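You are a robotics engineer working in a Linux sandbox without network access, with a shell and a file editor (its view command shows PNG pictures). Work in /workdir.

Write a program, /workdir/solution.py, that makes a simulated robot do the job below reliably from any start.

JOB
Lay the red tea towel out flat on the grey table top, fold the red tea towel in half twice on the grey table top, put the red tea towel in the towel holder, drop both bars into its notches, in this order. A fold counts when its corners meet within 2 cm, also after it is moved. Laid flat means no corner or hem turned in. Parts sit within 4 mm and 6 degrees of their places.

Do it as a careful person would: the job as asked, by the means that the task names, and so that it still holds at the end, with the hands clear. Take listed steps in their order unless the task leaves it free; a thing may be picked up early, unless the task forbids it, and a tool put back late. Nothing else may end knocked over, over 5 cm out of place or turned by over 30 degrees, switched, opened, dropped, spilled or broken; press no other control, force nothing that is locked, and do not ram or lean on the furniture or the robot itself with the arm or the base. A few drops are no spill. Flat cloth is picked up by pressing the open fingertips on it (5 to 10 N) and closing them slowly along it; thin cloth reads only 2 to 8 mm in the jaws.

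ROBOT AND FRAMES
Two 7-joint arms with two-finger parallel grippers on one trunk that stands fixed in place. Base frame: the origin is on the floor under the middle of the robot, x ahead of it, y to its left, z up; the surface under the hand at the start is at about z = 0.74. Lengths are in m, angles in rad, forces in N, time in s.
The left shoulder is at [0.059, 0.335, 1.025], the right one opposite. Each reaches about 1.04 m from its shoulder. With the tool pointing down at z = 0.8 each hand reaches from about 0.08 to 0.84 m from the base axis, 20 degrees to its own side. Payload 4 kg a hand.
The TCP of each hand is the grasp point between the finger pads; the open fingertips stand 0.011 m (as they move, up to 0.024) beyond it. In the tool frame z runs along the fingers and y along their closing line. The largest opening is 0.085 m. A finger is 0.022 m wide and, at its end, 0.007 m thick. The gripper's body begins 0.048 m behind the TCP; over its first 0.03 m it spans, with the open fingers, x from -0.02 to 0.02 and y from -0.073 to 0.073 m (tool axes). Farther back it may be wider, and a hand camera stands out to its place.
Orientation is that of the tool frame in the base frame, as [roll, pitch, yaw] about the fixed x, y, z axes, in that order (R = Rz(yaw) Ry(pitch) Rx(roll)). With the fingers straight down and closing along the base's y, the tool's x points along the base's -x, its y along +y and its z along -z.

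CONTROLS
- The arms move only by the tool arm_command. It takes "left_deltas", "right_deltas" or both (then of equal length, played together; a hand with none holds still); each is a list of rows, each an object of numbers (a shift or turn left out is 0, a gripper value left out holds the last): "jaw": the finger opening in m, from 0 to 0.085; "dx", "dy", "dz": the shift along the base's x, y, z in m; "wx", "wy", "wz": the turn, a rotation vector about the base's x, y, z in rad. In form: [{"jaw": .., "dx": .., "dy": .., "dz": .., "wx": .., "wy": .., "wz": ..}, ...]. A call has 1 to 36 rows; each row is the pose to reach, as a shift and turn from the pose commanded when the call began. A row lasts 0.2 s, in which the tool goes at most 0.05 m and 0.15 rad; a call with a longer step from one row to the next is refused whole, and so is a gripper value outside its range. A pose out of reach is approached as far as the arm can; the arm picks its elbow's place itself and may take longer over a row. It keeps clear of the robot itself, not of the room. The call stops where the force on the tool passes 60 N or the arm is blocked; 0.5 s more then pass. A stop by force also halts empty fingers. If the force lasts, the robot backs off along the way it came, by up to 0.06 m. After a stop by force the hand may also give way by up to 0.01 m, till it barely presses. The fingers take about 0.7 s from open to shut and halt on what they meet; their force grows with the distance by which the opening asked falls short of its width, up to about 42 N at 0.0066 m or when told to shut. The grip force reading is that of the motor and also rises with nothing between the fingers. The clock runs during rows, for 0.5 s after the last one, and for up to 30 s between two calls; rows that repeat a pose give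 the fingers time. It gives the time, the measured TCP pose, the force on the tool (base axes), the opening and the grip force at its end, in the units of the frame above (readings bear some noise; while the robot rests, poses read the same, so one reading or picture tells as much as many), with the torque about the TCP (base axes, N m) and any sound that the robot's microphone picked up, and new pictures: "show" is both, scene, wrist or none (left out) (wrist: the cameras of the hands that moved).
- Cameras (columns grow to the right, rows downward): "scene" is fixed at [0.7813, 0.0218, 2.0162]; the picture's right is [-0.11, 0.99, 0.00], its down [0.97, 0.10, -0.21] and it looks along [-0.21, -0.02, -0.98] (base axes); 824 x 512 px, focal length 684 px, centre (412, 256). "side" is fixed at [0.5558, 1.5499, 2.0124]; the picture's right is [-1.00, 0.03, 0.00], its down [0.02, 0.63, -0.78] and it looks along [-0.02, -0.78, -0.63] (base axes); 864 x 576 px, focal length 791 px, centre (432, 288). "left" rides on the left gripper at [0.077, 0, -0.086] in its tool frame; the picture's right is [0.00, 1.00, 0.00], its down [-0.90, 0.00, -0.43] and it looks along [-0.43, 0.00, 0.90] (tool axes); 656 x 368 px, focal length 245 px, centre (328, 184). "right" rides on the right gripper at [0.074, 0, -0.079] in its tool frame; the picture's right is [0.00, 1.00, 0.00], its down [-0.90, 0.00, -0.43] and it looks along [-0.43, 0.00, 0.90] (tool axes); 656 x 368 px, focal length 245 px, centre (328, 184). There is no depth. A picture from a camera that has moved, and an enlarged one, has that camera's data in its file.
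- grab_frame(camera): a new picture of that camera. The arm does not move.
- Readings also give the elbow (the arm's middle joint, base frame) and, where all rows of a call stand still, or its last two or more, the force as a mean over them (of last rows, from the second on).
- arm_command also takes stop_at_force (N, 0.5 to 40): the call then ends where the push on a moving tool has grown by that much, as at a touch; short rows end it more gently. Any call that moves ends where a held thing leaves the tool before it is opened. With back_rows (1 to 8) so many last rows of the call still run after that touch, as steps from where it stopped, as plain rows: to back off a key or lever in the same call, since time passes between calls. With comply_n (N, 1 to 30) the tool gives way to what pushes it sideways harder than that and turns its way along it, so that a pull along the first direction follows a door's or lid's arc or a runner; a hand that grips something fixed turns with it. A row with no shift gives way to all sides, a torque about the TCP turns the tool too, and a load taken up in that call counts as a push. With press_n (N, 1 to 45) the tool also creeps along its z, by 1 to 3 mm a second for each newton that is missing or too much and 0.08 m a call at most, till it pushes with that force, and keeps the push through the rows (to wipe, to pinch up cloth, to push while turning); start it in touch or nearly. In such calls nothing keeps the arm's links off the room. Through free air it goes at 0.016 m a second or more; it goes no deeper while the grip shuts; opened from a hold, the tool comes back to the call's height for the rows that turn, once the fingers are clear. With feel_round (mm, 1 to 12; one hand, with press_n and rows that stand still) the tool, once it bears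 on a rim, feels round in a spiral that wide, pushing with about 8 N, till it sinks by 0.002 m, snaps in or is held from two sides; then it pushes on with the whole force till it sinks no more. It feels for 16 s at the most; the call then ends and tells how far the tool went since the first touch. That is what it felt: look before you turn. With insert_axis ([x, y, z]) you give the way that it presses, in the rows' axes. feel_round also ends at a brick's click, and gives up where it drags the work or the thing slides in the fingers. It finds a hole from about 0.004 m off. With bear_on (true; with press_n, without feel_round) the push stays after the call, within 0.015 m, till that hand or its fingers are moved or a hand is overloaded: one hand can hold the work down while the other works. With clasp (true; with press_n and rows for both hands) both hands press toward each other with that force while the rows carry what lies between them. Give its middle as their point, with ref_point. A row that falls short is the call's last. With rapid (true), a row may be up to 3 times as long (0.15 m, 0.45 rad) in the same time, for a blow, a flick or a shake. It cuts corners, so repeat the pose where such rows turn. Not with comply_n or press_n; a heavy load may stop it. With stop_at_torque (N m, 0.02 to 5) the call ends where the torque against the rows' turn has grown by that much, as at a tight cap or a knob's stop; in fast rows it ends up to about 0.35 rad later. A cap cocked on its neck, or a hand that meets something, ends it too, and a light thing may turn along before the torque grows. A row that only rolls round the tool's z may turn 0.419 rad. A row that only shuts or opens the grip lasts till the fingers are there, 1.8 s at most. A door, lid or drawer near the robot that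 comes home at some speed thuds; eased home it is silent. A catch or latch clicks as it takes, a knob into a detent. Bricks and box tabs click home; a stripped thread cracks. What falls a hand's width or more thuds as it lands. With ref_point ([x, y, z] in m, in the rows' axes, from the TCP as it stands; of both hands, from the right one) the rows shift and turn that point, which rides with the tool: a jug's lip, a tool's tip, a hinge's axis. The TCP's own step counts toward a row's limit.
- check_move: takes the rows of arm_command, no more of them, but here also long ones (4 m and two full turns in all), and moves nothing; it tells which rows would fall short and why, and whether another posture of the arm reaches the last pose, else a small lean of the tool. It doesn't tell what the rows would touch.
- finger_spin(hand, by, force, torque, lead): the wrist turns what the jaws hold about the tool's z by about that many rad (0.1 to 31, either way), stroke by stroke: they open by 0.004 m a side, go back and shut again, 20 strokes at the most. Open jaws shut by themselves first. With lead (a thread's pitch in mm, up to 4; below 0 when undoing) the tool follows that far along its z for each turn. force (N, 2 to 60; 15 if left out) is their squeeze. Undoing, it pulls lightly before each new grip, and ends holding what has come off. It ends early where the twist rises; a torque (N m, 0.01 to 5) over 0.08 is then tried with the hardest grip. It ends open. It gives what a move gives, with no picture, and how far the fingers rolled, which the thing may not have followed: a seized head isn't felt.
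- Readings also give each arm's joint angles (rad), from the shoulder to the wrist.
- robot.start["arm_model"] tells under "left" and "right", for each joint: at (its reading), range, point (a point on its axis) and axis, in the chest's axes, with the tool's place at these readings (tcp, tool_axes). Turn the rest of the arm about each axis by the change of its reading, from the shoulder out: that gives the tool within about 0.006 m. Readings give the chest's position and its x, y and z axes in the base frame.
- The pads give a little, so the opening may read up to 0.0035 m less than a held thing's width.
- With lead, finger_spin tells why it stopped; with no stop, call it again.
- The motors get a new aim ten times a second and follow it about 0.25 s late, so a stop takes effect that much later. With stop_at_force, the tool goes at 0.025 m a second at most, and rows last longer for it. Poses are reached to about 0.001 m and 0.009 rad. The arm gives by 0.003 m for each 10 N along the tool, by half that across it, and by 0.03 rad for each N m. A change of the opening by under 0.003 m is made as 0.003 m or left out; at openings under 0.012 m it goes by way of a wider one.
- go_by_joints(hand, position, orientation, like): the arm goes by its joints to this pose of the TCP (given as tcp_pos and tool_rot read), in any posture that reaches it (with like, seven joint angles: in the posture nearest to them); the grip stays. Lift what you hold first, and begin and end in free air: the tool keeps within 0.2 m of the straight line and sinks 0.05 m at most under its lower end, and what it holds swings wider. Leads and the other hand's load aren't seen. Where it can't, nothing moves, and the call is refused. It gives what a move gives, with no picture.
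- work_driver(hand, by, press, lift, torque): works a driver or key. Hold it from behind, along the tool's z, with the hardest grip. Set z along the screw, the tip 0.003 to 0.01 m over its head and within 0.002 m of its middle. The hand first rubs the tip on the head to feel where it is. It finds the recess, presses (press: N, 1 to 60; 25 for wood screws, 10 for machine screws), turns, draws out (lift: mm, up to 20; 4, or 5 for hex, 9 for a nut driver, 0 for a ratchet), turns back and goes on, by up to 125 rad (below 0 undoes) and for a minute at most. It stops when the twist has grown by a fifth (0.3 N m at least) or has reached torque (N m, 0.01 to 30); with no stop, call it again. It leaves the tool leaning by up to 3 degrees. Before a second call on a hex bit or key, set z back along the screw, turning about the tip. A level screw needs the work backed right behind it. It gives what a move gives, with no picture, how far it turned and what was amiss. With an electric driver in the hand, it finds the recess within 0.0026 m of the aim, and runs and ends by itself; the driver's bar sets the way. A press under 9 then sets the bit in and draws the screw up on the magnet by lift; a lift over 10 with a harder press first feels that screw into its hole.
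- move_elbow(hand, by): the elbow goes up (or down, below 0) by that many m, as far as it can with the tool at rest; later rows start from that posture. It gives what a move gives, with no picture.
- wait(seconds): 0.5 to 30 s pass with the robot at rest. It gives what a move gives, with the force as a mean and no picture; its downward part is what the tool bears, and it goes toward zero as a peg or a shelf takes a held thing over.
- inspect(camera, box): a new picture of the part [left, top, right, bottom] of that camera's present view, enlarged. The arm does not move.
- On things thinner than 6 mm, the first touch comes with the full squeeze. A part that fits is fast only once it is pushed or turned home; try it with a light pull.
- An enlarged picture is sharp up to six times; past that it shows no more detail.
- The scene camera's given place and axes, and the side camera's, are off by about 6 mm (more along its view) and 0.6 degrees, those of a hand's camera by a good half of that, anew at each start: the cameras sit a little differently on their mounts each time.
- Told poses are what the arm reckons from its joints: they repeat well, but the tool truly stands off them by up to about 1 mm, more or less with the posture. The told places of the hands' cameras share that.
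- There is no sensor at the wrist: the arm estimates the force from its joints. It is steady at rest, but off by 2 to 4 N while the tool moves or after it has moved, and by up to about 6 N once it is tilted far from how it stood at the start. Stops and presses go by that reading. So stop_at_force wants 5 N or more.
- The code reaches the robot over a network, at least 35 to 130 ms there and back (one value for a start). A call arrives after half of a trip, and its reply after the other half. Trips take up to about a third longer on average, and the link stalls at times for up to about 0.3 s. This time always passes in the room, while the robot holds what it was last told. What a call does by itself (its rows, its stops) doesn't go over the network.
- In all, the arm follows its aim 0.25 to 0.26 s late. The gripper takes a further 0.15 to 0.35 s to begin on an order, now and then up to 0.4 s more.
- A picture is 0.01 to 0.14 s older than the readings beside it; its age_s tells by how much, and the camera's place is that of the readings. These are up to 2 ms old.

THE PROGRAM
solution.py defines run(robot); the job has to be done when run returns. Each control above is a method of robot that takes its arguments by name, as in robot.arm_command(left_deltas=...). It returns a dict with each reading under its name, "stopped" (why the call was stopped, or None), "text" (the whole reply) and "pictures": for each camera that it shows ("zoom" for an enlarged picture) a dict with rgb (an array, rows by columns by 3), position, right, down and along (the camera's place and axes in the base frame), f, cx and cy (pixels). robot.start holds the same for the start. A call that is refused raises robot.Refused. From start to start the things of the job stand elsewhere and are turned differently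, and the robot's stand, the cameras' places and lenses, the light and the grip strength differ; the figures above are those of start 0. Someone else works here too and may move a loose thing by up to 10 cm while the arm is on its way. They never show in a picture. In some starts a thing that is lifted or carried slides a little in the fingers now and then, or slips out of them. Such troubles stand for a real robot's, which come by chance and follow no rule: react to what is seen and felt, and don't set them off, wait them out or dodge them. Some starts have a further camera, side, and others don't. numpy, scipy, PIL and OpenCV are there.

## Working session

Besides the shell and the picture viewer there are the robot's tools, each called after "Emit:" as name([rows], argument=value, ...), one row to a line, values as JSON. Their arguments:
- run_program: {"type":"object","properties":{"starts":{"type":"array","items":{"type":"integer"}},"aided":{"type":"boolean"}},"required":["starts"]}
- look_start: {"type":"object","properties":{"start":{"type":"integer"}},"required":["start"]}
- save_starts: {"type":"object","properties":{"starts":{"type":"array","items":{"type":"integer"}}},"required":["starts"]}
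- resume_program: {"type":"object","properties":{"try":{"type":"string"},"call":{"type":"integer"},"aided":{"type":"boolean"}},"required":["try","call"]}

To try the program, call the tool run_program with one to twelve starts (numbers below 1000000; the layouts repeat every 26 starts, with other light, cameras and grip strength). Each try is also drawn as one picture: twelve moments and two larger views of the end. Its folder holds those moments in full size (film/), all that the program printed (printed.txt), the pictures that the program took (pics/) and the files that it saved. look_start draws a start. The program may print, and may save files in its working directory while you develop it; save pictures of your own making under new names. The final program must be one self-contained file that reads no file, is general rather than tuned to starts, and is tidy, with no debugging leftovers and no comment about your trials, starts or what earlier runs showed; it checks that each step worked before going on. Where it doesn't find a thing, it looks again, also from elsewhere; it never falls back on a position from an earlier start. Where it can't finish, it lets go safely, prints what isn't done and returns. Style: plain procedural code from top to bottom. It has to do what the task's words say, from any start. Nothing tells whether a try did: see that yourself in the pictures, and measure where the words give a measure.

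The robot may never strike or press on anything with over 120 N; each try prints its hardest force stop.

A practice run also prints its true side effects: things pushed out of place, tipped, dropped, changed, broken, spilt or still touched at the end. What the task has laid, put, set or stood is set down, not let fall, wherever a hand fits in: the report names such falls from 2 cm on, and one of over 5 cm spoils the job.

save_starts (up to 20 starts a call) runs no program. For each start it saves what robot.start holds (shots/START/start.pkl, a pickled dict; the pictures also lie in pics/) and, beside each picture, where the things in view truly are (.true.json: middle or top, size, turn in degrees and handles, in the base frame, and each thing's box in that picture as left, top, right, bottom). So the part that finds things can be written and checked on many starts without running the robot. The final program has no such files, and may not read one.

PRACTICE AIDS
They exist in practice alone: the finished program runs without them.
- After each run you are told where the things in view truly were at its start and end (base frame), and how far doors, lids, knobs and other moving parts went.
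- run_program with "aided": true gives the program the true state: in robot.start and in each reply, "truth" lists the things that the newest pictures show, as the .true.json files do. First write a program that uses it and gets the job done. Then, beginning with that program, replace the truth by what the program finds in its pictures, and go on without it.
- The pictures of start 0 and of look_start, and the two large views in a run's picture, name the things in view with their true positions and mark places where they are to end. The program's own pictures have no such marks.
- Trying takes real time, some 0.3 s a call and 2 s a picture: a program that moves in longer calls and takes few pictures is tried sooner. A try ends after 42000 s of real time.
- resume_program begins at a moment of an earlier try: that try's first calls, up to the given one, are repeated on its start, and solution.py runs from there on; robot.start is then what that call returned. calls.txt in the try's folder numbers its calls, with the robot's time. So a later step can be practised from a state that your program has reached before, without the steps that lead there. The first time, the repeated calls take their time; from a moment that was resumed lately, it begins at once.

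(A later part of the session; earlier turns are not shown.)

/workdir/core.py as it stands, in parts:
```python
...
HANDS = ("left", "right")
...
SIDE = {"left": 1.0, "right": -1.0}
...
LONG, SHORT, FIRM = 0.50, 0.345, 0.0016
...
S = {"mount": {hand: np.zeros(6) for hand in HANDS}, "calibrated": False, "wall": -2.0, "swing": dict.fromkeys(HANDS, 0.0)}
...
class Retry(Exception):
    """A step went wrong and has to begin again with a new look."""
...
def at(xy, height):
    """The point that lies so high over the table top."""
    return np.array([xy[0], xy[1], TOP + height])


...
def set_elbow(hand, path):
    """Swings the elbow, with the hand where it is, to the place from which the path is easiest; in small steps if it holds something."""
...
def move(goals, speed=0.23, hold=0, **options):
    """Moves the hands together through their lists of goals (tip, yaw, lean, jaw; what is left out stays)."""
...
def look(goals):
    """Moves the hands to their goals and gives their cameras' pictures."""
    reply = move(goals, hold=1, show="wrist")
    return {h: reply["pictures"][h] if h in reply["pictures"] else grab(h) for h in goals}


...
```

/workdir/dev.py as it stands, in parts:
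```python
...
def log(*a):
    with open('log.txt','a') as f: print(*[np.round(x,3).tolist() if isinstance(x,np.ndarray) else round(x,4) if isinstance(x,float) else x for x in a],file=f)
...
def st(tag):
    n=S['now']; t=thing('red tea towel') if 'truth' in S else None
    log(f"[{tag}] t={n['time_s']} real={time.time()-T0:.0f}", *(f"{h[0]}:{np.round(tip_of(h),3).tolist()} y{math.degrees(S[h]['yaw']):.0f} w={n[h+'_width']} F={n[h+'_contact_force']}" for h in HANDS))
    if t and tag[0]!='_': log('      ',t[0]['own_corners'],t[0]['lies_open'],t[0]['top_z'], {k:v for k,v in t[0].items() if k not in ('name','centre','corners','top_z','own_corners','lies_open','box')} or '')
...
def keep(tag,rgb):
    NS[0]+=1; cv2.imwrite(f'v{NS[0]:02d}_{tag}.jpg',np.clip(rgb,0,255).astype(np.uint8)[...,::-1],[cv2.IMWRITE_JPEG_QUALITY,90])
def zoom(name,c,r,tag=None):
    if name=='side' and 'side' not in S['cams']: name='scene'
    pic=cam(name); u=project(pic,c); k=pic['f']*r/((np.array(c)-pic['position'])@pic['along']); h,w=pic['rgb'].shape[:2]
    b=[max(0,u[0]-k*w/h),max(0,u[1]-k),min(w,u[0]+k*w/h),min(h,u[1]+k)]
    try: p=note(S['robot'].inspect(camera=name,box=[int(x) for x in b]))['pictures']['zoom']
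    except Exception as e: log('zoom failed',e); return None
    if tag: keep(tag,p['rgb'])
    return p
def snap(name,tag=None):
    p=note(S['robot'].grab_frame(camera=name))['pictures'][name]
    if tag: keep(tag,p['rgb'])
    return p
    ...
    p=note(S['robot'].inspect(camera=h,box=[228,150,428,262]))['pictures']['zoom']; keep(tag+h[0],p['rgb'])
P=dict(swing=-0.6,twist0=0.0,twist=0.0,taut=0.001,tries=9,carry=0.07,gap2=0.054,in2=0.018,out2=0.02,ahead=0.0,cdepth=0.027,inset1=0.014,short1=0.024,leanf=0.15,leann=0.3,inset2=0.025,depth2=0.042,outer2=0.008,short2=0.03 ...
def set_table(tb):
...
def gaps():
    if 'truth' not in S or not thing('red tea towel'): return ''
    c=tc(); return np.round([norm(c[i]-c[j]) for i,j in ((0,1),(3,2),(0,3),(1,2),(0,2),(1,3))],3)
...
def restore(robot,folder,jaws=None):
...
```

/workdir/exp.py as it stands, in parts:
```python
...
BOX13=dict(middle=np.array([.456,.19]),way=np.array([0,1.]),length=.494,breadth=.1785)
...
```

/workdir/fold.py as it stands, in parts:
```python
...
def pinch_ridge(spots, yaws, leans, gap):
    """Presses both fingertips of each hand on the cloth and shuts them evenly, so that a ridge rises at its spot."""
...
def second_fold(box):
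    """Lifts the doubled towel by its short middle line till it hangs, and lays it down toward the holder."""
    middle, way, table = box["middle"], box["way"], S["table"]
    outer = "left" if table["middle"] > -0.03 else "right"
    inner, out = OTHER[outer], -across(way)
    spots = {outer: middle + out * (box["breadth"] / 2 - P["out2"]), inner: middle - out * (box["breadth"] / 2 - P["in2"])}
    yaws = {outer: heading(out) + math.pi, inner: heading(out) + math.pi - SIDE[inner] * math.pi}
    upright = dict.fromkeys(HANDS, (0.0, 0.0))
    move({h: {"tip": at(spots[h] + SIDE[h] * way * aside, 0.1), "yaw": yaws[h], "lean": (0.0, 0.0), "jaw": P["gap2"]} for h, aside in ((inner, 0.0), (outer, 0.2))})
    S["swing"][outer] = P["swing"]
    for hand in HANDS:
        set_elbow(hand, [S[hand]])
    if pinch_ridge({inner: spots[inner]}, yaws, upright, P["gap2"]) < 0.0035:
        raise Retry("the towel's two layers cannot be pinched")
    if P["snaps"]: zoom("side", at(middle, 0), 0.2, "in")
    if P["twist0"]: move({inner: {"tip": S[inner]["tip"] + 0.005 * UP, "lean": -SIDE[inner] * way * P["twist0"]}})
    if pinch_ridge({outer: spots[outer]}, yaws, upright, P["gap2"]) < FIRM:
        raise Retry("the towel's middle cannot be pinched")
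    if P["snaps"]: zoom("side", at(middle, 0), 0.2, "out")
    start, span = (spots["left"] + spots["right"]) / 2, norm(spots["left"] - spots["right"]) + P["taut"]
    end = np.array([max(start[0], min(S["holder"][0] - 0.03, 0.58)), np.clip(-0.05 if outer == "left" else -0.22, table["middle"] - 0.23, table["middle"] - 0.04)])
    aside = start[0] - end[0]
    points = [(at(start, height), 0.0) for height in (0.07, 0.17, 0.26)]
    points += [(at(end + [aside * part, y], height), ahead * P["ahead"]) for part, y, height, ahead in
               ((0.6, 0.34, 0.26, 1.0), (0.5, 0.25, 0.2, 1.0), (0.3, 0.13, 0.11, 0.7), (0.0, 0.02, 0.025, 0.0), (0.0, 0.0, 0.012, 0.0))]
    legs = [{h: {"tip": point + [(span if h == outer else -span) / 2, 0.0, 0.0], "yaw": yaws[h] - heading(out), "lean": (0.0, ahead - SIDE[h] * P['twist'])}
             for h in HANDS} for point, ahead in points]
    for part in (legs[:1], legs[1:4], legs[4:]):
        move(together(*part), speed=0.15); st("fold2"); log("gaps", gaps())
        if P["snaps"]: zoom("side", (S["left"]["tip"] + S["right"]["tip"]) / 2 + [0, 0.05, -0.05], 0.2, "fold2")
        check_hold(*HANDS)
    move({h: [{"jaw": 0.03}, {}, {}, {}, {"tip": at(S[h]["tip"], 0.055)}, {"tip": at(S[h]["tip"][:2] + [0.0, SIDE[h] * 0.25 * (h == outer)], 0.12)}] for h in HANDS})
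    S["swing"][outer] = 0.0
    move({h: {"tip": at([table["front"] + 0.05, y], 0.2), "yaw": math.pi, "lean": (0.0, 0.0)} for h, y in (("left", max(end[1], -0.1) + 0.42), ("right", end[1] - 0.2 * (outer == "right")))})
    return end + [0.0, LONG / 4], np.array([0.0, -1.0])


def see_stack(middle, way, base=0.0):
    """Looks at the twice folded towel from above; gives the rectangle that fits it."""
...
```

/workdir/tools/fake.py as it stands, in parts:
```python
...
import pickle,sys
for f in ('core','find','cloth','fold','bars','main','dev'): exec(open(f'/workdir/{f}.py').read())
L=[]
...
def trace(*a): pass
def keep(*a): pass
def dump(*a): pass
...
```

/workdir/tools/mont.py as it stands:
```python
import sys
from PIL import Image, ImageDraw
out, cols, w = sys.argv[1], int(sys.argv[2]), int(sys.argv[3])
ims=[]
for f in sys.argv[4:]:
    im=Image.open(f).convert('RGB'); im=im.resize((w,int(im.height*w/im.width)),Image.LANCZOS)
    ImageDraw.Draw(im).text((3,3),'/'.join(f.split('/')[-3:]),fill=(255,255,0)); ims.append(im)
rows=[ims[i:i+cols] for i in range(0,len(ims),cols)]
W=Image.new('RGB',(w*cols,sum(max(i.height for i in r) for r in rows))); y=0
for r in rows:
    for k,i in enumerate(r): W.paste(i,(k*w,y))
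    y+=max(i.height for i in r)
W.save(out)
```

```bash
cd /workdir; ls runs | tail -20; for r in 037_start13 038_start13 041_start13; do echo == $r; grep -A2 -E "^\[(fold2|done|shut)" runs/$r/log.txt | cut -c1-220 | grep -v "^--" | head -24; done
```

```text
028_start7
028_start9
029_start0
030_start13
030_start18
030_start3
030_start4
030_start7
030_start9
031_start13
032_start13
033_start13
034_start13
035_start13
036_start13
037_start13
038_start13
039_start13
040_start4
041_start13
== 037_start13
[shut] t=213.5 real=81 l:[0.525, 0.39, 0.839] y180 w=0.0543 F=[-1.8, -0.5, 0.8] r:[0.386, 0.192, 0.743] y360 w=0.0069 F=[-2.6, 1.7, 8.5]
       [[0.358, 0.422, 0.754], [0.363, 0.419, 0.75], [0.356, -0.038, 0.741], [0.356, -0.033, 0.743]] 0.48 0.759 
   tight 0.0137 8 9
[shut] t=223.8 real=153 l:[0.528, 0.19, 0.742] y180 w=0.0036 F=[-1.3, 1.0, 8.7] r:[0.387, 0.191, 0.746] y360 w=0.0039 F=[-0.6, 0.6, 5.8]
       [[0.391, 0.418, 0.754], [0.395, 0.413, 0.75], [0.384, -0.033, 0.741], [0.384, -0.029, 0.743]] 0.46 0.77 
   tight 0.0178 0 3
[fold2] t=225.9 real=172 l:[0.521, 0.19, 0.804] y180 w=0.0036 F=[0.2, -0.7, -0.1] r:[0.385, 0.189, 0.806] y360 w=0.0039 F=[-1.0, 0.8, -0.6]
       [[0.387, 0.395, 0.754], [0.391, 0.39, 0.75], [0.39, -0.015, 0.741], [0.39, -0.01, 0.743]] 0.41 0.831 
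gaps [0.008, 0.005, 0.405, 0.405, 0.41, 0.4]
[fold2] t=229.2 real=204 l:[0.556, 0.3, 1.005] y180 w=0.0036 F=[-0.8, 0.4, 0.0] r:[0.418, 0.3, 1.004] y360 w=0.0039 F=[-2.9, -0.2, -1.5]
       [[0.417, 0.305, 0.774], [0.434, 0.305, 0.773], [0.433, 0.298, 0.77], [0.433, 0.296, 0.773]] 0.05 1.032 
gaps [0.017, 0.004, 0.018, 0.008, 0.018, 0.009]
[fold2] t=233.2 real=243 l:[0.604, -0.043, 0.753] y180 w=0.0036 F=[-0.6, 0.9, 2.7] r:[0.467, -0.042, 0.753] y360 w=0.0045 F=[-1.0, 1.9, 1.9]
       [[0.47, 0.189, 0.755], [0.48, 0.182, 0.752], [0.474, 0.185, 0.748], [0.472, 0.173, 0.745]] 0.24 0.78 
gaps [0.013, 0.013, 0.019, 0.008, 0.009, 0.014]
[done] t=242.9 real=277 l:[0.42, 0.379, 0.942] y180 w=0.0297 F=[-0.8, 0.1, -0.4] r:[0.42, -0.141, 0.94] y180 w=0.0303 F=[-2.6, 0.6, -2.0]
       [[0.47, 0.189, 0.755], [0.48, 0.182, 0.752], [0.473, 0.185, 0.748], [0.472, 0.174, 0.745]] 0.26 0.765 
gaps [0.013, 0.011, 0.018, 0.009, 0.009, 0.013]
== 038_start13
[shut] t=213.5 real=87 l:[0.525, 0.39, 0.839] y180 w=0.0543 F=[-1.8, -0.5, 0.8] r:[0.386, 0.192, 0.743] y360 w=0.0069 F=[-2.6, 1.7, 8.5]
       [[0.358, 0.422, 0.754], [0.363, 0.419, 0.75], [0.356, -0.038, 0.741], [0.356, -0.033, 0.743]] 0.48 0.759 
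   tight 0.0131 8 9
[shut] t=223.3 real=170 l:[0.527, 0.189, 0.742] y180 w=0.0036 F=[-1.3, -0.9, 8.6] r:[0.387, 0.191, 0.746] y360 w=0.0039 F=[-1.0, 1.0, 7.0]
       [[0.392, 0.418, 0.754], [0.397, 0.414, 0.75], [0.383, -0.033, 0.741], [0.383, -0.028, 0.743]] 0.45 0.77 
   tight 0.0167 0 3
[fold2] t=225.3 real=192 l:[0.522, 0.19, 0.805] y180 w=0.0036 F=[-0.7, 0.0, -0.6] r:[0.385, 0.189, 0.805] y360 w=0.0039 F=[-1.2, 0.7, -1.3]
       [[0.388, 0.395, 0.754], [0.392, 0.39, 0.75], [0.388, -0.014, 0.741], [0.388, -0.009, 0.743]] 0.41 0.833 
gaps [0.008, 0.005, 0.404, 0.404, 0.409, 0.399]
[fold2] t=228.3 real=221 l:[0.556, 0.299, 1.005] y180 w=0.0036 F=[-2.1, -0.9, 0.3] r:[0.417, 0.299, 1.005] y360 w=0.0039 F=[-0.4, -0.4, -1.3]
       [[0.417, 0.314, 0.775], [0.432, 0.313, 0.774], [0.431, 0.308, 0.771], [0.431, 0.305, 0.774]] 0.05 1.033 
gaps [0.015, 0.004, 0.017, 0.006, 0.016, 0.008]
== 041_start13
[shut] t=218.8 real=133 l:[0.525, 0.389, 0.84] y180 w=0.0543 F=[-1.6, 0.6, -0.1] r:[0.387, 0.192, 0.744] y360 w=0.0084 F=[-0.6, -0.6, 8.2]
       [[0.358, 0.422, 0.754], [0.362, 0.417, 0.751], [0.356, -0.034, 0.741], [0.356, -0.029, 0.743]] 0.48 0.76 
   tight 0.0131 9 9
[shut] t=228.9 real=212 l:[0.527, 0.19, 0.742] y180 w=0.0036 F=[-0.6, -0.7, 9.1] r:[0.387, 0.191, 0.746] y360 w=0.0039 F=[-0.2, 0.1, 6.8]
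       [[0.392, 0.419, 0.754], [0.396, 0.413, 0.751], [0.385, -0.033, 0.741], [0.384, -0.029, 0.743]] 0.45 0.77 
   tight 0.0131 0 3
[fold2] t=230.9 real=230 l:[0.522, 0.19, 0.805] y180 w=0.0036 F=[-0.2, 0.1, -0.1] r:[0.385, 0.188, 0.806] y360 w=0.0039 F=[-2.4, 1.6, -1.3]
       [[0.385, 0.395, 0.754], [0.389, 0.39, 0.75], [0.39, -0.014, 0.741], [0.39, -0.009, 0.743]] 0.41 0.833 
gaps [0.008, 0.005, 0.404, 0.404, 0.409, 0.399]
[fold2] t=234.1 real=261 l:[0.556, 0.299, 1.0] y180 w=0.0036 F=[0.1, 1.3, 0.4] r:[0.419, 0.299, 1.0] y360 w=0.0036 F=[-1.6, 0.1, 0.0]
       [[0.411, 0.322, 0.776], [0.431, 0.325, 0.77], [0.43, 0.318, 0.767], [0.432, 0.313, 0.767]] 0.05 1.026 
gaps [0.021, 0.005, 0.025, 0.008, 0.021, 0.012]
[fold2] t=237.8 real=303 l:[0.606, -0.041, 0.753] y180 w=0.0036 F=[-0.5, -1.1, 2.2] r:[0.468, -0.04, 0.754] y360 w=0.0039 F=[-2.8, 2.2, 4.3]
       [[0.466, 0.188, 0.753], [0.483, 0.19, 0.751], [0.48, 0.187, 0.742], [0.483, 0.181, 0.741]] 0.25 0.78 
gaps [0.017, 0.007, 0.022, 0.01, 0.018, 0.013]
[done] t=247.9 real=444 l:[0.421, 0.379, 0.939] y180 w=0.0297 F=[-1.3, 0.2, -0.9] r:[0.42, -0.04, 0.94] y180 w=0.0297 F=[-2.2, 0.9, -1.5]
       [[0.465, 0.187, 0.753], [0.482, 0.189, 0.751], [0.478, 0.186, 0.742], [0.482, 0.18, 0.741]] 0.26 0.759 
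gaps [0.017, 0.007, 0.022, 0.01, 0.017, 0.013]
[shut] t=260.1 real=543 l:[0.42, 0.379, 0.94] y180 w=0.0297 F=[-1.1, 0.7, -0.3] r:[0.533, -0.041, 0.744] y172 w=0.0063 F=[-1.7, -1.3, 8.1]
       [[0.465, 0.188, 0.754], [0.482, 0.19, 0.75], [0.478, 0.187, 0.742], [0.481, 0.181, 0.741]] 0.26 0.767 
[carry] t=261.1 real=565 l:[0.42, 0.379, 0.94] y180 w=0.0297 F=[0.0, 0.6, -0.4] r:[0.539, -0.059, 0.78] y176 w=0.0057 F=[-1.0, 1.5, -1.1]
```

```bash
cd /workdir; time python3 tools/f2scan.py ahead=0.6,twist0=0.35,twist=0.15,swing=-0.6 ahead=0.6,twist0=0.35,twist=0.15,swing=-0.8 ahead=0.6,twist0=0.4,twist=0.25,swing=0 ahead=0.6,twist0=0.4,twist=0.25,swing=-0.5
```

```text
ahead=0.6,twist0=0.35,twist=0.15,swing=-0.6
 :g59e4d7h8 :g54e3d6h8 :e3h8 :g58[r7 0.09]e6d7h8 :g51e4d7h8 :e5d7h8 :g59e3d6h8 :g58[r7 0.08]e4d7h8 :[r7 0.08]e4d7h8 :[r7 0.05]e5d7h8 :e3d6h8 :g57e2h8 :e3d6h8 :g51e4d6h8
ahead=0.6,twist0=0.35,twist=0.15,swing=-0.8
 :e5d7h8 :e4d6h8 :e3d7h8 :[r7 0.09]e6d7h8 :g54e5d7h8 :e6d7h8 :e4d7h8 :[r7 0.08]e4d7h8 :[r7 0.08]e6d7h8 :[r7 0.05]e6d7h8 :e4d7h8 :e4d7h8 :e4d7h8 :g54e4d7h8
ahead=0.6,twist0=0.4,twist=0.25,swing=0
 :e3h15 :e2h15 :e1h15 :e5h15 :e3h15 :e3d4h15 :e2d4h15 :e3h15 :e4h15 :e4h15 :e1h15 :e1d4h15 :e1h15 :e2d6h15
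ahead=0.6,twist0=0.4,twist=0.25,swing=-0.5
 :e5d7h15 :e2h15 :e3h15 :e7d7h15 :e4d4h15 :e5d6h15 :e3d6h15 :e5d7h15 :e5d4h15 :e6d6h15 :e2h15 :e3d4h15 :e2d6h15 :e4d6h15
real	0m46.367s
user	0m46.314s
sys	0m0.140s
```

```bash
cd /workdir; cat > solution.py <<'E'
for f in ('core','find','cloth','fold','bars','main','dev','exp'): exec(open(f'/workdir/{f}.py').read())
def run(robot):
    restore(robot,'030_start13'); P.update(ahead=0.6,twist0=0.35,twist=0.15,swing=-0.6,taut=0.002,snaps=1)
    try:
        guess=second_fold(BOX13); log('FOLD2'); st('done'); log('gaps',gaps())
        box=see_stack(*guess)
    except (Trouble,Retry) as why: log('TROUBLE',why)
E
python3 tools/names.py core.py find.py cloth.py fold.py bars.py main.py dev.py exp.py solution.py; cat tools/last.sh
```

```text
unused: ['START', 'begin', 'drop_bars', 'find_holder', 'find_zone', 'first_fold', 'fold2_pose', 'hem_x', 'into_holder', 'lay_flat', 'level_yaw', 'lift_look', 'on_plane', 'ridge', 'rise_of', 'saved_view', 'scoop', 'set_table', 'snap', 'tryit']
cd /workdir; date; d=$(ls -td runs/0* | head -1); echo $d; tail -n +4 $d/log.txt | grep -v -E "${3:-^   tight}" | cut -c1-200; python3 tools/mont.py /tmp/m.jpg ${1:-4} ${2:-450} $d/v*.jpg
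```

Emit:
resume_program(try="030_start13", call=64, aided=true)

```text
start 13: the program ran to its end; ended at 262 s after 23 calls; force stops 0; side effects: none; picture: runs/042_start13/film.png
truly, at the start (base frame, m): red tea towel middle [0.476, 0.128, 0.765], its own corners [[0.43, 0.209, 0.746], [0.386, 0.098, 0.741], [0.46, 0.003, 0.782], [0.596, 0.232, 0.741]], 19% lying open; grey table top top [0.628, -0.024, 0.74], turned -90.0 degrees; towel holder top [0.568, -0.324, 0.748], turned -90.0 degrees; dark wooden bar middle [0.334, -0.237, 0.751], turned 6.0 degrees; dark wooden bar middle [0.403, -0.319, 0.751], turned -180.0 degrees; towel holder middle [0.568, -0.324, 0.77], turned -90.0 degrees
truly, at the end (base frame, m): red tea towel middle [0.551, 0.062, 0.747], its own corners [[0.468, 0.19, 0.743], [0.54, 0.203, 0.746], [0.51, 0.19, 0.744], [0.476, 0.171, 0.746]], 27% lying open; grey table top top [0.628, -0.024, 0.74], turned -90.0 degrees; towel holder top [0.568, -0.324, 0.748], turned -90.0 degrees; dark wooden bar middle [0.334, -0.237, 0.751], turned 6.0 degrees; dark wooden bar middle [0.403, -0.319, 0.751], turned -180.0 degrees; scrap dish middle [0.393, 0.584, 0.751], turned -90.0 degrees; tap handle middle [0.478, 0.724, 0.892], turned -90.0 degrees; ribbed cover nut middle [0.518, 0.724, 0.852], turned -90.0 degrees
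```

```bash
cd /workdir; bash tools/last.sh 3 560
```

```text
runs/042_start13
   elbow right -0.466 0.379 0.33 3.0 None
   elbow left 0.414 -0.2311 -0.225 2.5 None
   elbow left 0.162 -0.6092 -0.574 2.7 None
[shut] t=221.4 real=209 l:[0.525, 0.39, 0.841] y180 w=0.0543 F=[-1.2, 0.3, 0.4] r:[0.386, 0.192, 0.744] y360 w=0.0072 F=[-2.8, 0.2, 7.6]
       [[0.355, 0.42, 0.754], [0.36, 0.416, 0.75], [0.353, -0.034, 0.741], [0.353, -0.029, 0.743]] 0.47 0.761 
[shut] t=235.4 real=475 l:[0.527, 0.189, 0.742] y180 w=0.0057 F=[-1.1, 0.4, 7.7] r:[0.385, 0.191, 0.746] y360 w=0.0024 F=[-0.2, 1.6, 3.9]
       [[0.383, 0.416, 0.754], [0.388, 0.412, 0.75], [0.373, -0.029, 0.741], [0.373, -0.023, 0.743]] 0.45 0.771 
[fold2] t=237.3 real=525 l:[0.525, 0.191, 0.805] y180 w=0.0036 F=[-1.0, 0.2, -1.4] r:[0.383, 0.189, 0.807] y360 w=0.0024 F=[-0.5, 2.5, -1.8]
       [[0.384, 0.394, 0.754], [0.389, 0.39, 0.75], [0.383, -0.014, 0.741], [0.382, -0.008, 0.743]] 0.41 0.834 
gaps [0.008, 0.006, 0.402, 0.404, 0.408, 0.398]
[fold2] t=241.4 real=633 l:[0.559, 0.299, 1.0] y180 w=0.0036 F=[0.2, 1.1, -1.3] r:[0.415, 0.3, 0.998] y360 w=0.0024 F=[-3.1, -1.6, 1.8]
       [[0.422, 0.32, 0.772], [0.501, 0.299, 0.747], [0.494, 0.303, 0.741], [0.444, 0.311, 0.768]] 0.07 1.025 
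gaps [0.085, 0.057, 0.024, 0.01, 0.08, 0.062]
[fold2] t=246.0 real=780 l:[0.607, -0.04, 0.753] y180 w=0.0036 F=[-0.9, 1.0, 3.5] r:[0.465, -0.041, 0.753] y360 w=0.0024 F=[-1.9, -0.3, -0.7]
       [[0.468, 0.19, 0.743], [0.54, 0.202, 0.746], [0.51, 0.19, 0.744], [0.476, 0.171, 0.747]] 0.26 0.782 
gaps [0.073, 0.039, 0.021, 0.032, 0.042, 0.071]
   elbow left -0.777 0.0031 -0.003 3.8 None
FOLD2
[done] t=259.3 real=890 l:[0.42, 0.379, 0.941] y180 w=0.0303 F=[-0.9, 0.6, -1.4] r:[0.42, -0.041, 0.94] y180 w=0.0303 F=[-1.8, 1.3, -0.9]
       [[0.468, 0.19, 0.743], [0.54, 0.203, 0.746], [0.51, 0.19, 0.744], [0.476, 0.171, 0.746]] 0.27 0.771 
gaps [0.073, 0.039, 0.021, 0.033, 0.042, 0.072]
gaps [0.073, 0.039, 0.021, 0.033, 0.042, 0.072]
gaps [0.073, 0.039, 0.021, 0.033, 0.042, 0.072]
box [0.547, 0.062] -100.5 0.2613 0.1862 0.0159 0.0112 [0.021, 0.005, 0.006, 0.014] [0.279, 0.199] free 1.0
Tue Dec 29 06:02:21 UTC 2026
```

View /tmp/m.jpg

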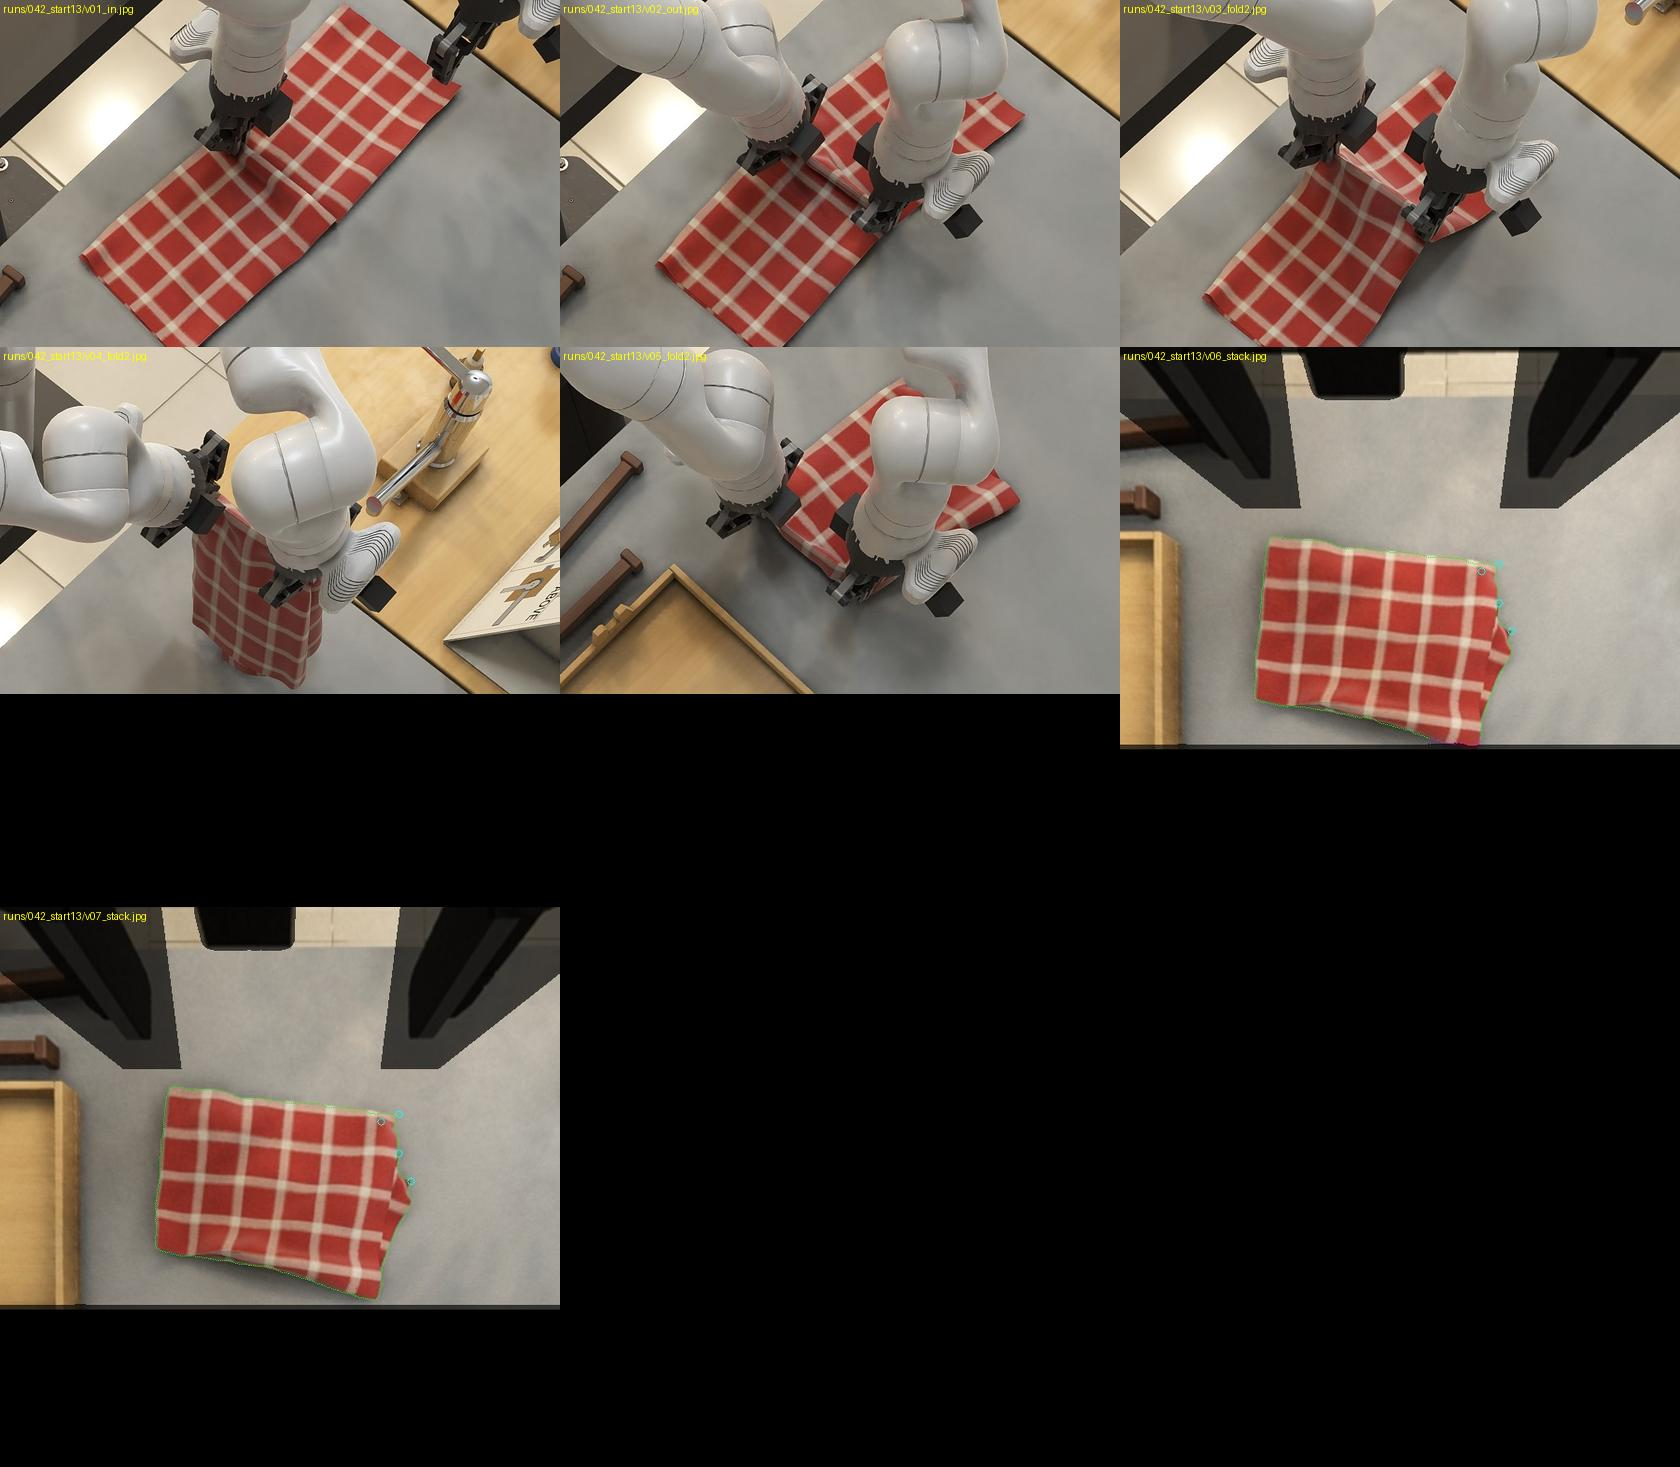

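```bash
cd /workdir
cp fold.py tools/fold_042.py
python3 - <<'E'
s=open('fold.py').read()
a=s.index('    move({h: {"tip": at(spots[h] + SIDE[h] * way * aside')
b=s.index('    start, span =')
new='''    move({h: {"tip": at(spots[h] + SIDE[h] * way * aside, 0.1), "yaw": yaws[h], "lean": (0.0, 0.0), "jaw": P["gap2"]} for h, aside in ((outer, 0.0), (inner, 0.2))})
    for hand in HANDS:
        set_elbow(hand, [S[hand]])
    if pinch_ridge({outer: spots[outer]}, yaws, upright, P["gap2"]) < FIRM:
        raise Retry("the towel's middle cannot be pinched")
    move({outer: {"tip": at(spots[outer], P["lift0"]), "lean": -SIDE[outer] * way * P["twist0"] - out * P["tilt0"]}}); st("lifted")
    if P["snaps"]: keep("tent", look({inner: {"tip": at(spots[inner] - out * 0.07 + SIDE[inner] * way * 0.02, 0.05), "lean": out * 0.3 - SIDE[inner] * way * 0.1}})[inner]["rgb"]); move({inner: {"tip": at(spots[inner], 0.07), "lean": (0, 0)}})
    if pinch_ridge({inner: spots[inner]}, yaws, upright, P["gapi"]) < 0.0035:
        raise Retry("the towel's two layers cannot be pinched")
    if P["snaps"]: snap(inner, "shut")
'''
s=s[:a]+new+s[b:]
s=s.replace('''        if P["snaps"]: zoom("side", (S["left"]["tip"] + S["right"]["tip"]) / 2 + [0, 0.05, -0.05], 0.2, "fold2")''','''        if P["snaps"]: snap(inner, "fold2")''')
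open('fold.py','w').write(s)
s=open('dev.py').read()
s=s.replace("P=dict(swing=-0.6,twist0=0.0,twist=0.0,taut=0.001,","P=dict(lift0=0.02,tilt0=0.0,gapi=0.054,swing=0.0,twist0=0.4,twist=0.25,taut=0.0,").replace("ahead=0.0,cdepth","ahead=0.6,cdepth")
open('dev.py','w').write(s)
E
cat > solution.py <<'E'
for f in ('core','find','cloth','fold','bars','main','dev','exp'): exec(open(f'/workdir/{f}.py').read())
def run(robot):
    restore(robot,'030_start13'); P.update(snaps=1)
    try:
        guess=second_fold(BOX13); log('FOLD2'); st('done'); log('gaps',gaps())
        box=see_stack(*guess)
    except (Trouble,Retry) as why: log('TROUBLE',why)
E
python3 tools/names.py core.py find.py cloth.py fold.py bars.py main.py dev.py exp.py solution.py;  python3 tools/f2scan.py ahead=0.6 snaps=1
```

```text
unused: ['START', 'begin', 'drop_bars', 'find_holder', 'find_zone', 'first_fold', 'fold2_pose', 'hem_x', 'into_holder', 'lay_flat', 'level_yaw', 'lift_look', 'on_plane', 'ridge', 'rise_of', 'saved_view', 'scoop', 'set_table', 'tryit']
ahead=0.6
 :e3h15 :e2h15 :e1h15 :e5h15 :e5h15 :e3d4h15 :e2d4h15 :e2h15 :e3h15 :e4h15 :e1h15 :e1h15 :e1h15 :e2d6h15
snaps=1
 :[r7 0.06]e2d6h15 :e2h15 :e1h15 :e5h15 :e5h15 :e3d4h15 :e2h15 :[r7 0.03]e2h15 :[r7 0.04]e3h15 :e3h15 :h15 :e1h15 :e1h15 :e2d6h15
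```

Emit:
resume_program(try="030_start13", call=64, aided=true)

```text
start 13: the program ran to its end; ended at 254 s after 21 calls; force stops 0; side effects: none; picture: runs/043_start13/film.png
truly, at the start (base frame, m): red tea towel middle [0.476, 0.128, 0.765], its own corners [[0.43, 0.209, 0.746], [0.386, 0.098, 0.741], [0.46, 0.003, 0.782], [0.596, 0.232, 0.741]], 19% lying open; grey table top top [0.628, -0.024, 0.74], turned -90.0 degrees; towel holder top [0.568, -0.324, 0.748], turned -90.0 degrees; dark wooden bar middle [0.334, -0.237, 0.751], turned 6.0 degrees; dark wooden bar middle [0.403, -0.319, 0.751], turned -180.0 degrees; towel holder middle [0.568, -0.324, 0.77], turned -90.0 degrees
truly, at the end (base frame, m): red tea towel middle [0.532, 0.052, 0.745], its own corners [[0.448, 0.175, 0.75], [0.462, 0.155, 0.749], [0.461, 0.182, 0.741], [0.441, 0.145, 0.752]], 26% lying open; grey table top top [0.628, -0.024, 0.74], turned -90.0 degrees; towel holder top [0.568, -0.324, 0.748], turned -90.0 degrees; dark wooden bar middle [0.334, -0.237, 0.751], turned 6.0 degrees; dark wooden bar middle [0.403, -0.319, 0.751], turned -180.0 degrees; scrap dish middle [0.393, 0.584, 0.751], turned -90.0 degrees; tap handle middle [0.478, 0.724, 0.892], turned -90.0 degrees; ribbed cover nut middle [0.518, 0.724, 0.852], turned -90.0 degrees
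```

```bash
cd /workdir; bash tools/last.sh 3 600
```

```text
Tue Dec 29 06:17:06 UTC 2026
runs/043_start13
   elbow left 0.414 -0.2309 -0.223 2.5 None
   elbow right -0.466 0.3796 0.335 3.0 None
   elbow left 0.133 -0.0635 -0.058 1.3 None
[shut] t=220.5 real=239 l:[0.528, 0.19, 0.742] y180 w=0.006 F=[-0.6, 0.7, 8.2] r:[0.384, -0.01, 0.84] y360 w=0.054 F=[-2.3, 2.3, 0.3]
       [[0.392, 0.421, 0.755], [0.395, 0.415, 0.751], [0.391, -0.046, 0.741], [0.391, -0.041, 0.743]] 0.46 0.767 
[lifted] t=222.3 real=300 l:[0.523, 0.19, 0.756] y180 w=0.0033 F=[-0.7, 0.5, -1.2] r:[0.384, -0.01, 0.84] y360 w=0.054 F=[-2.1, 2.2, 0.4]
       [[0.396, 0.42, 0.755], [0.399, 0.414, 0.751], [0.391, -0.046, 0.741], [0.391, -0.041, 0.743]] 0.46 0.774 
[shut] t=232.0 real=516 l:[0.523, 0.19, 0.756] y180 w=0.0033 F=[-0.5, -0.5, -0.2] r:[0.387, 0.193, 0.744] y360 w=0.0039 F=[-0.4, 1.5, 7.9]
       [[0.371, 0.4, 0.754], [0.376, 0.395, 0.75], [0.367, -0.024, 0.741], [0.368, -0.019, 0.743]] 0.42 0.777 
   off right 0.0081  []
[fold2] t=234.1 real=556 l:[0.525, 0.19, 0.81] y180 w=0.0033 F=[-1.4, -0.3, 0.0] r:[0.383, 0.188, 0.802] y360 w=0.0039 F=[0.9, 0.1, -2.4]
       [[0.372, 0.378, 0.754], [0.376, 0.373, 0.75], [0.37, -0.005, 0.741], [0.37, 0.0, 0.743]] 0.39 0.832 
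gaps [0.008, 0.005, 0.378, 0.378, 0.383, 0.373]
[fold2] t=237.7 real=607 l:[0.557, 0.299, 1.0] y180 w=0.0033 F=[-1.6, 0.0, 0.6] r:[0.417, 0.299, 1.0] y360 w=0.0039 F=[-2.8, 0.5, 0.7]
       [[0.391, 0.325, 0.794], [0.405, 0.319, 0.794], [0.423, 0.319, 0.768], [0.406, 0.317, 0.786]] 0.06 1.023 
gaps [0.015, 0.025, 0.019, 0.032, 0.042, 0.008]
[fold2] t=241.4 real=653 l:[0.607, -0.041, 0.753] y180 w=0.0033 F=[-1.1, 0.4, 1.5] r:[0.466, -0.041, 0.752] y360 w=0.0039 F=[-1.0, 0.5, 0.9]
       [[0.448, 0.175, 0.75], [0.462, 0.155, 0.749], [0.461, 0.182, 0.741], [0.44, 0.145, 0.752]] 0.25 0.778 
gaps [0.024, 0.044, 0.031, 0.028, 0.017, 0.024]
FOLD2
[done] t=251.8 real=717 l:[0.42, 0.378, 0.94] y180 w=0.0303 F=[-1.0, 0.0, 0.4] r:[0.421, -0.042, 0.941] y180 w=0.03 F=[-0.5, 1.7, -1.2]
       [[0.448, 0.175, 0.75], [0.462, 0.155, 0.749], [0.461, 0.182, 0.741], [0.441, 0.145, 0.752]] 0.26 0.768 
gaps [0.024, 0.043, 0.031, 0.028, 0.017, 0.023]
gaps [0.024, 0.043, 0.031, 0.028, 0.017, 0.023]
box [0.535, 0.053] -89.7 0.253 0.1783 0.0085 0.0068 [0.005, 0.0, 0.001, 0.012] [0.259, 0.187] free 1.0
```

View /tmp/m.jpg

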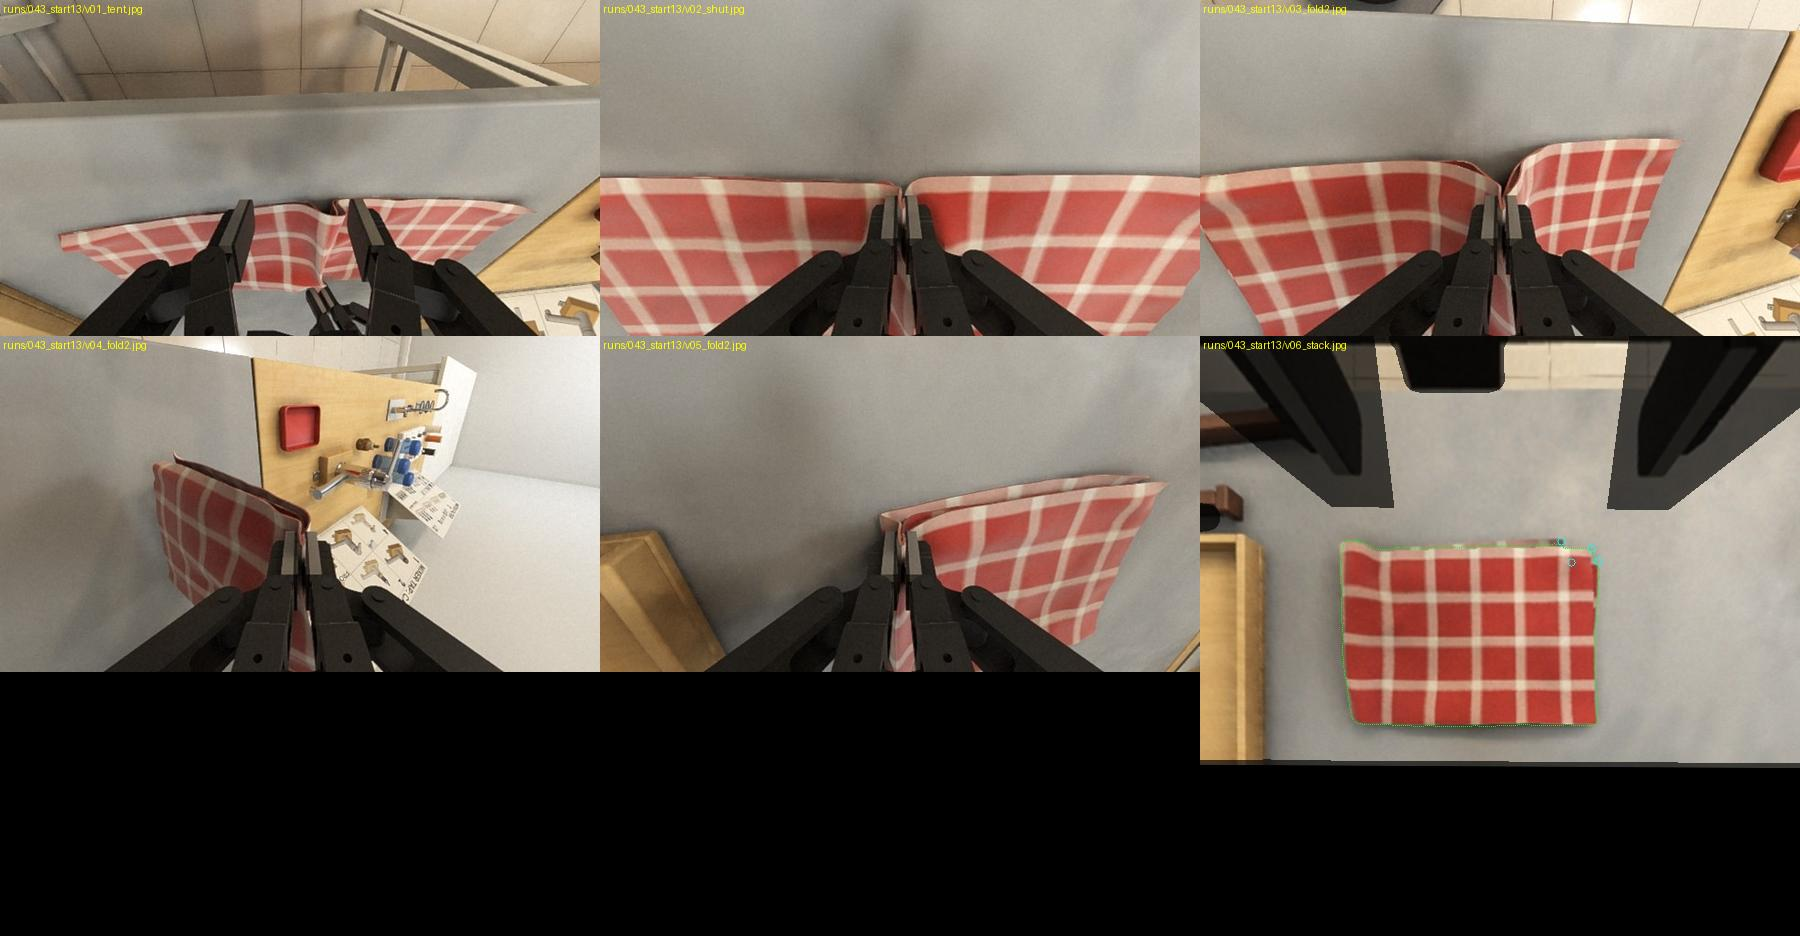

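```bash
cd /workdir
cp fold.py tools/fold_043.py
python3 - <<'E'
s=open('fold.py').read()
a=s.index('    upright = dict.fromkeys')
b=s.index('    start, span =')
new='''    leans = {outer: -out * P["tilt0"], inner: out * 0.0}
    move({h: {"tip": at(spots[h] + SIDE[h] * way * 0.1, 0.1), "yaw": yaws[h], "lean": leans[h], "jaw": P["gap2"]} for h in HANDS})
    S["swing"][outer] = P["swing"]
    for hand in HANDS:
        set_elbow(hand, [S[hand]])
    pinch_ridge(spots, yaws, leans, P["gap2"])
    if P["snaps"]: jz(inner, "shut")
'''
s=s[:a]+new+s[b:]
s=s.replace('''        if P["snaps"]: snap(inner, "fold2")''','''        if P["snaps"]: jz(inner, "fold2")''')
s=s.replace('''    for part in (legs[:1]''','''    for hand in HANDS:
        legs[0][hand]["lean"] = leans[hand] + np.multiply(legs[0][hand]["lean"], 0.4)
    for part in (legs[:1]''')
open('fold.py','w').write(s)
E
sed -i "s/'main','dev'): exec/'main','dev','exp'): exec/; s/^def keep(\*a): pass/def keep(*a): pass\ndef jz(*a): pass/" tools/fake.py
python3 tools/f2scan.py tilt0=0.2,swing=0 tilt0=0.2,swing=-0.5 tilt0=0.3,swing=-0.5
```

```text
tilt0=0.2,swing=0
 :g34e3h20 :g34e2h20 :g37e1h20 :g34e5h20 :g-8e3h-5 :g30e3d4h20 :g16e2h15 :g17e3h16 :g37e3h20 :g34e4h20 :g31e1h20 :g-4e1h-1 :g39e2h20 :g-4e3d6h-1
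tilt0=0.2,swing=-0.5
 :g48e5d7h20 :g44e2h20 :g52e3h20 :g47e6d6h20 :g10e4d4h10 :e5d7h20 :g43e3d6h20 :g34e5d4h20 :g54e4d4h20 :e6d7h20 :e3h20 :g26e3h20 :e2h20 :g27e5d7h20
tilt0=0.3,swing=-0.5
 :g57e5d7h25 :g53e2h25 :e3h25 :g57e6d6h25 :g6e4d4h4 :e5d7h25 :g39e2h25 :g38e5d4h25 :e4d7h25 :e5d6h25 :e3h25 :g30e3h23 :e2h25 :g20e4d6h20
```

```bash
cd /workdir; sed -i 's/P.update(snaps=1)/P.update(snaps=1,tilt0=0.2,swing=-0.5)/' solution.py; cat solution.py
```

```text
for f in ('core','find','cloth','fold','bars','main','dev','exp'): exec(open(f'/workdir/{f}.py').read())
def run(robot):
    restore(robot,'030_start13'); P.update(snaps=1,tilt0=0.2,swing=-0.5)
    try:
        guess=second_fold(BOX13); log('FOLD2'); st('done'); log('gaps',gaps())
        box=see_stack(*guess)
    except (Trouble,Retry) as why: log('TROUBLE',why)
```

Emit:
resume_program(try="030_start13", call=64, aided=true)

```text
start 13: the program ran to its end; ended at 246 s after 17 calls; force stops 0; side effects: none; picture: runs/044_start13/film.png
truly, at the start (base frame, m): red tea towel middle [0.476, 0.128, 0.765], its own corners [[0.43, 0.209, 0.746], [0.386, 0.098, 0.741], [0.46, 0.003, 0.782], [0.596, 0.232, 0.741]], 19% lying open; grey table top top [0.628, -0.024, 0.74], turned -90.0 degrees; towel holder top [0.568, -0.324, 0.748], turned -90.0 degrees; dark wooden bar middle [0.334, -0.237, 0.751], turned 6.0 degrees; dark wooden bar middle [0.403, -0.319, 0.751], turned -180.0 degrees; towel holder middle [0.568, -0.324, 0.77], turned -90.0 degrees
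truly, at the end (base frame, m): red tea towel middle [0.542, 0.061, 0.744], its own corners [[0.471, 0.187, 0.756], [0.488, 0.187, 0.751], [0.462, 0.187, 0.747], [0.46, 0.169, 0.75]], 26% lying open; grey table top top [0.628, -0.024, 0.74], turned -90.0 degrees; towel holder top [0.568, -0.324, 0.748], turned -90.0 degrees; dark wooden bar middle [0.334, -0.237, 0.751], turned 6.0 degrees; dark wooden bar middle [0.403, -0.319, 0.751], turned -180.0 degrees; scrap dish middle [0.393, 0.584, 0.751], turned -90.0 degrees; tap handle middle [0.478, 0.724, 0.892], turned -90.0 degrees; ribbed cover nut middle [0.518, 0.724, 0.852], turned -90.0 degrees
```

```bash
cd /workdir; bash tools/last.sh 3 600
```

```text
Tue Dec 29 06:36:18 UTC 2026
runs/044_start13
   elbow left 0.414 -0.2309 -0.213 2.5 None
   elbow right -0.466 0.3796 0.335 3.0 None
   elbow left 0.157 -0.4628 -0.445 2.4 None
[shut] t=222.1 real=445 l:[0.525, 0.19, 0.744] y180 w=0.0039 F=[-0.4, -0.2, 8.6] r:[0.387, 0.191, 0.744] y360 w=0.006 F=[-1.4, 0.7, 8.0]
       [[0.383, 0.418, 0.754], [0.387, 0.412, 0.751], [0.373, -0.036, 0.741], [0.373, -0.031, 0.743]] 0.46 0.764 
[fold2] t=223.5 real=484 l:[0.523, 0.192, 0.806] y180 w=0.0036 F=[-2.0, 0.1, -1.7] r:[0.383, 0.187, 0.804] y360 w=0.0048 F=[0.1, 1.4, -1.4]
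       [[0.382, 0.396, 0.754], [0.386, 0.391, 0.751], [0.374, -0.021, 0.741], [0.374, -0.016, 0.743]] 0.42 0.824 
gaps [0.007, 0.005, 0.412, 0.412, 0.417, 0.407]
[fold2] t=227.0 real=605 l:[0.558, 0.298, 1.0] y180 w=0.0036 F=[-1.9, 0.4, -1.4] r:[0.417, 0.3, 1.0] y360 w=0.0036 F=[0.4, -0.7, 0.1]
       [[0.415, 0.32, 0.775], [0.432, 0.317, 0.772], [0.411, 0.323, 0.765], [0.414, 0.316, 0.768]] 0.06 1.014 
gaps [0.018, 0.008, 0.008, 0.023, 0.011, 0.018]
[fold2] t=230.8 real=762 l:[0.607, -0.042, 0.754] y180 w=0.0036 F=[-1.7, 1.5, 3.8] r:[0.467, -0.04, 0.754] y360 w=0.0036 F=[0.0, 1.0, 4.9]
       [[0.472, 0.189, 0.757], [0.489, 0.188, 0.751], [0.463, 0.188, 0.747], [0.46, 0.17, 0.75]] 0.25 0.769 
gaps [0.018, 0.018, 0.024, 0.026, 0.013, 0.034]
   elbow left -0.707 -0.1317 -0.133 2.5 None
FOLD2
[done] t=243.9 real=938 l:[0.42, 0.38, 0.94] y180 w=0.0297 F=[0.0, -0.4, 0.6] r:[0.42, -0.041, 0.94] y180 w=0.0303 F=[-1.5, 0.5, -1.2]
       [[0.471, 0.187, 0.756], [0.488, 0.187, 0.751], [0.462, 0.187, 0.747], [0.46, 0.169, 0.75]] 0.26 0.766 
gaps [0.018, 0.018, 0.022, 0.026, 0.013, 0.033]
gaps [0.018, 0.018, 0.022, 0.026, 0.013, 0.033]
box [0.545, 0.06] -94.4 0.25 0.1811 0.0109 0.004 [0.003, 0.0, 0.002, 0.015] [0.257, 0.189] free 1.0
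```

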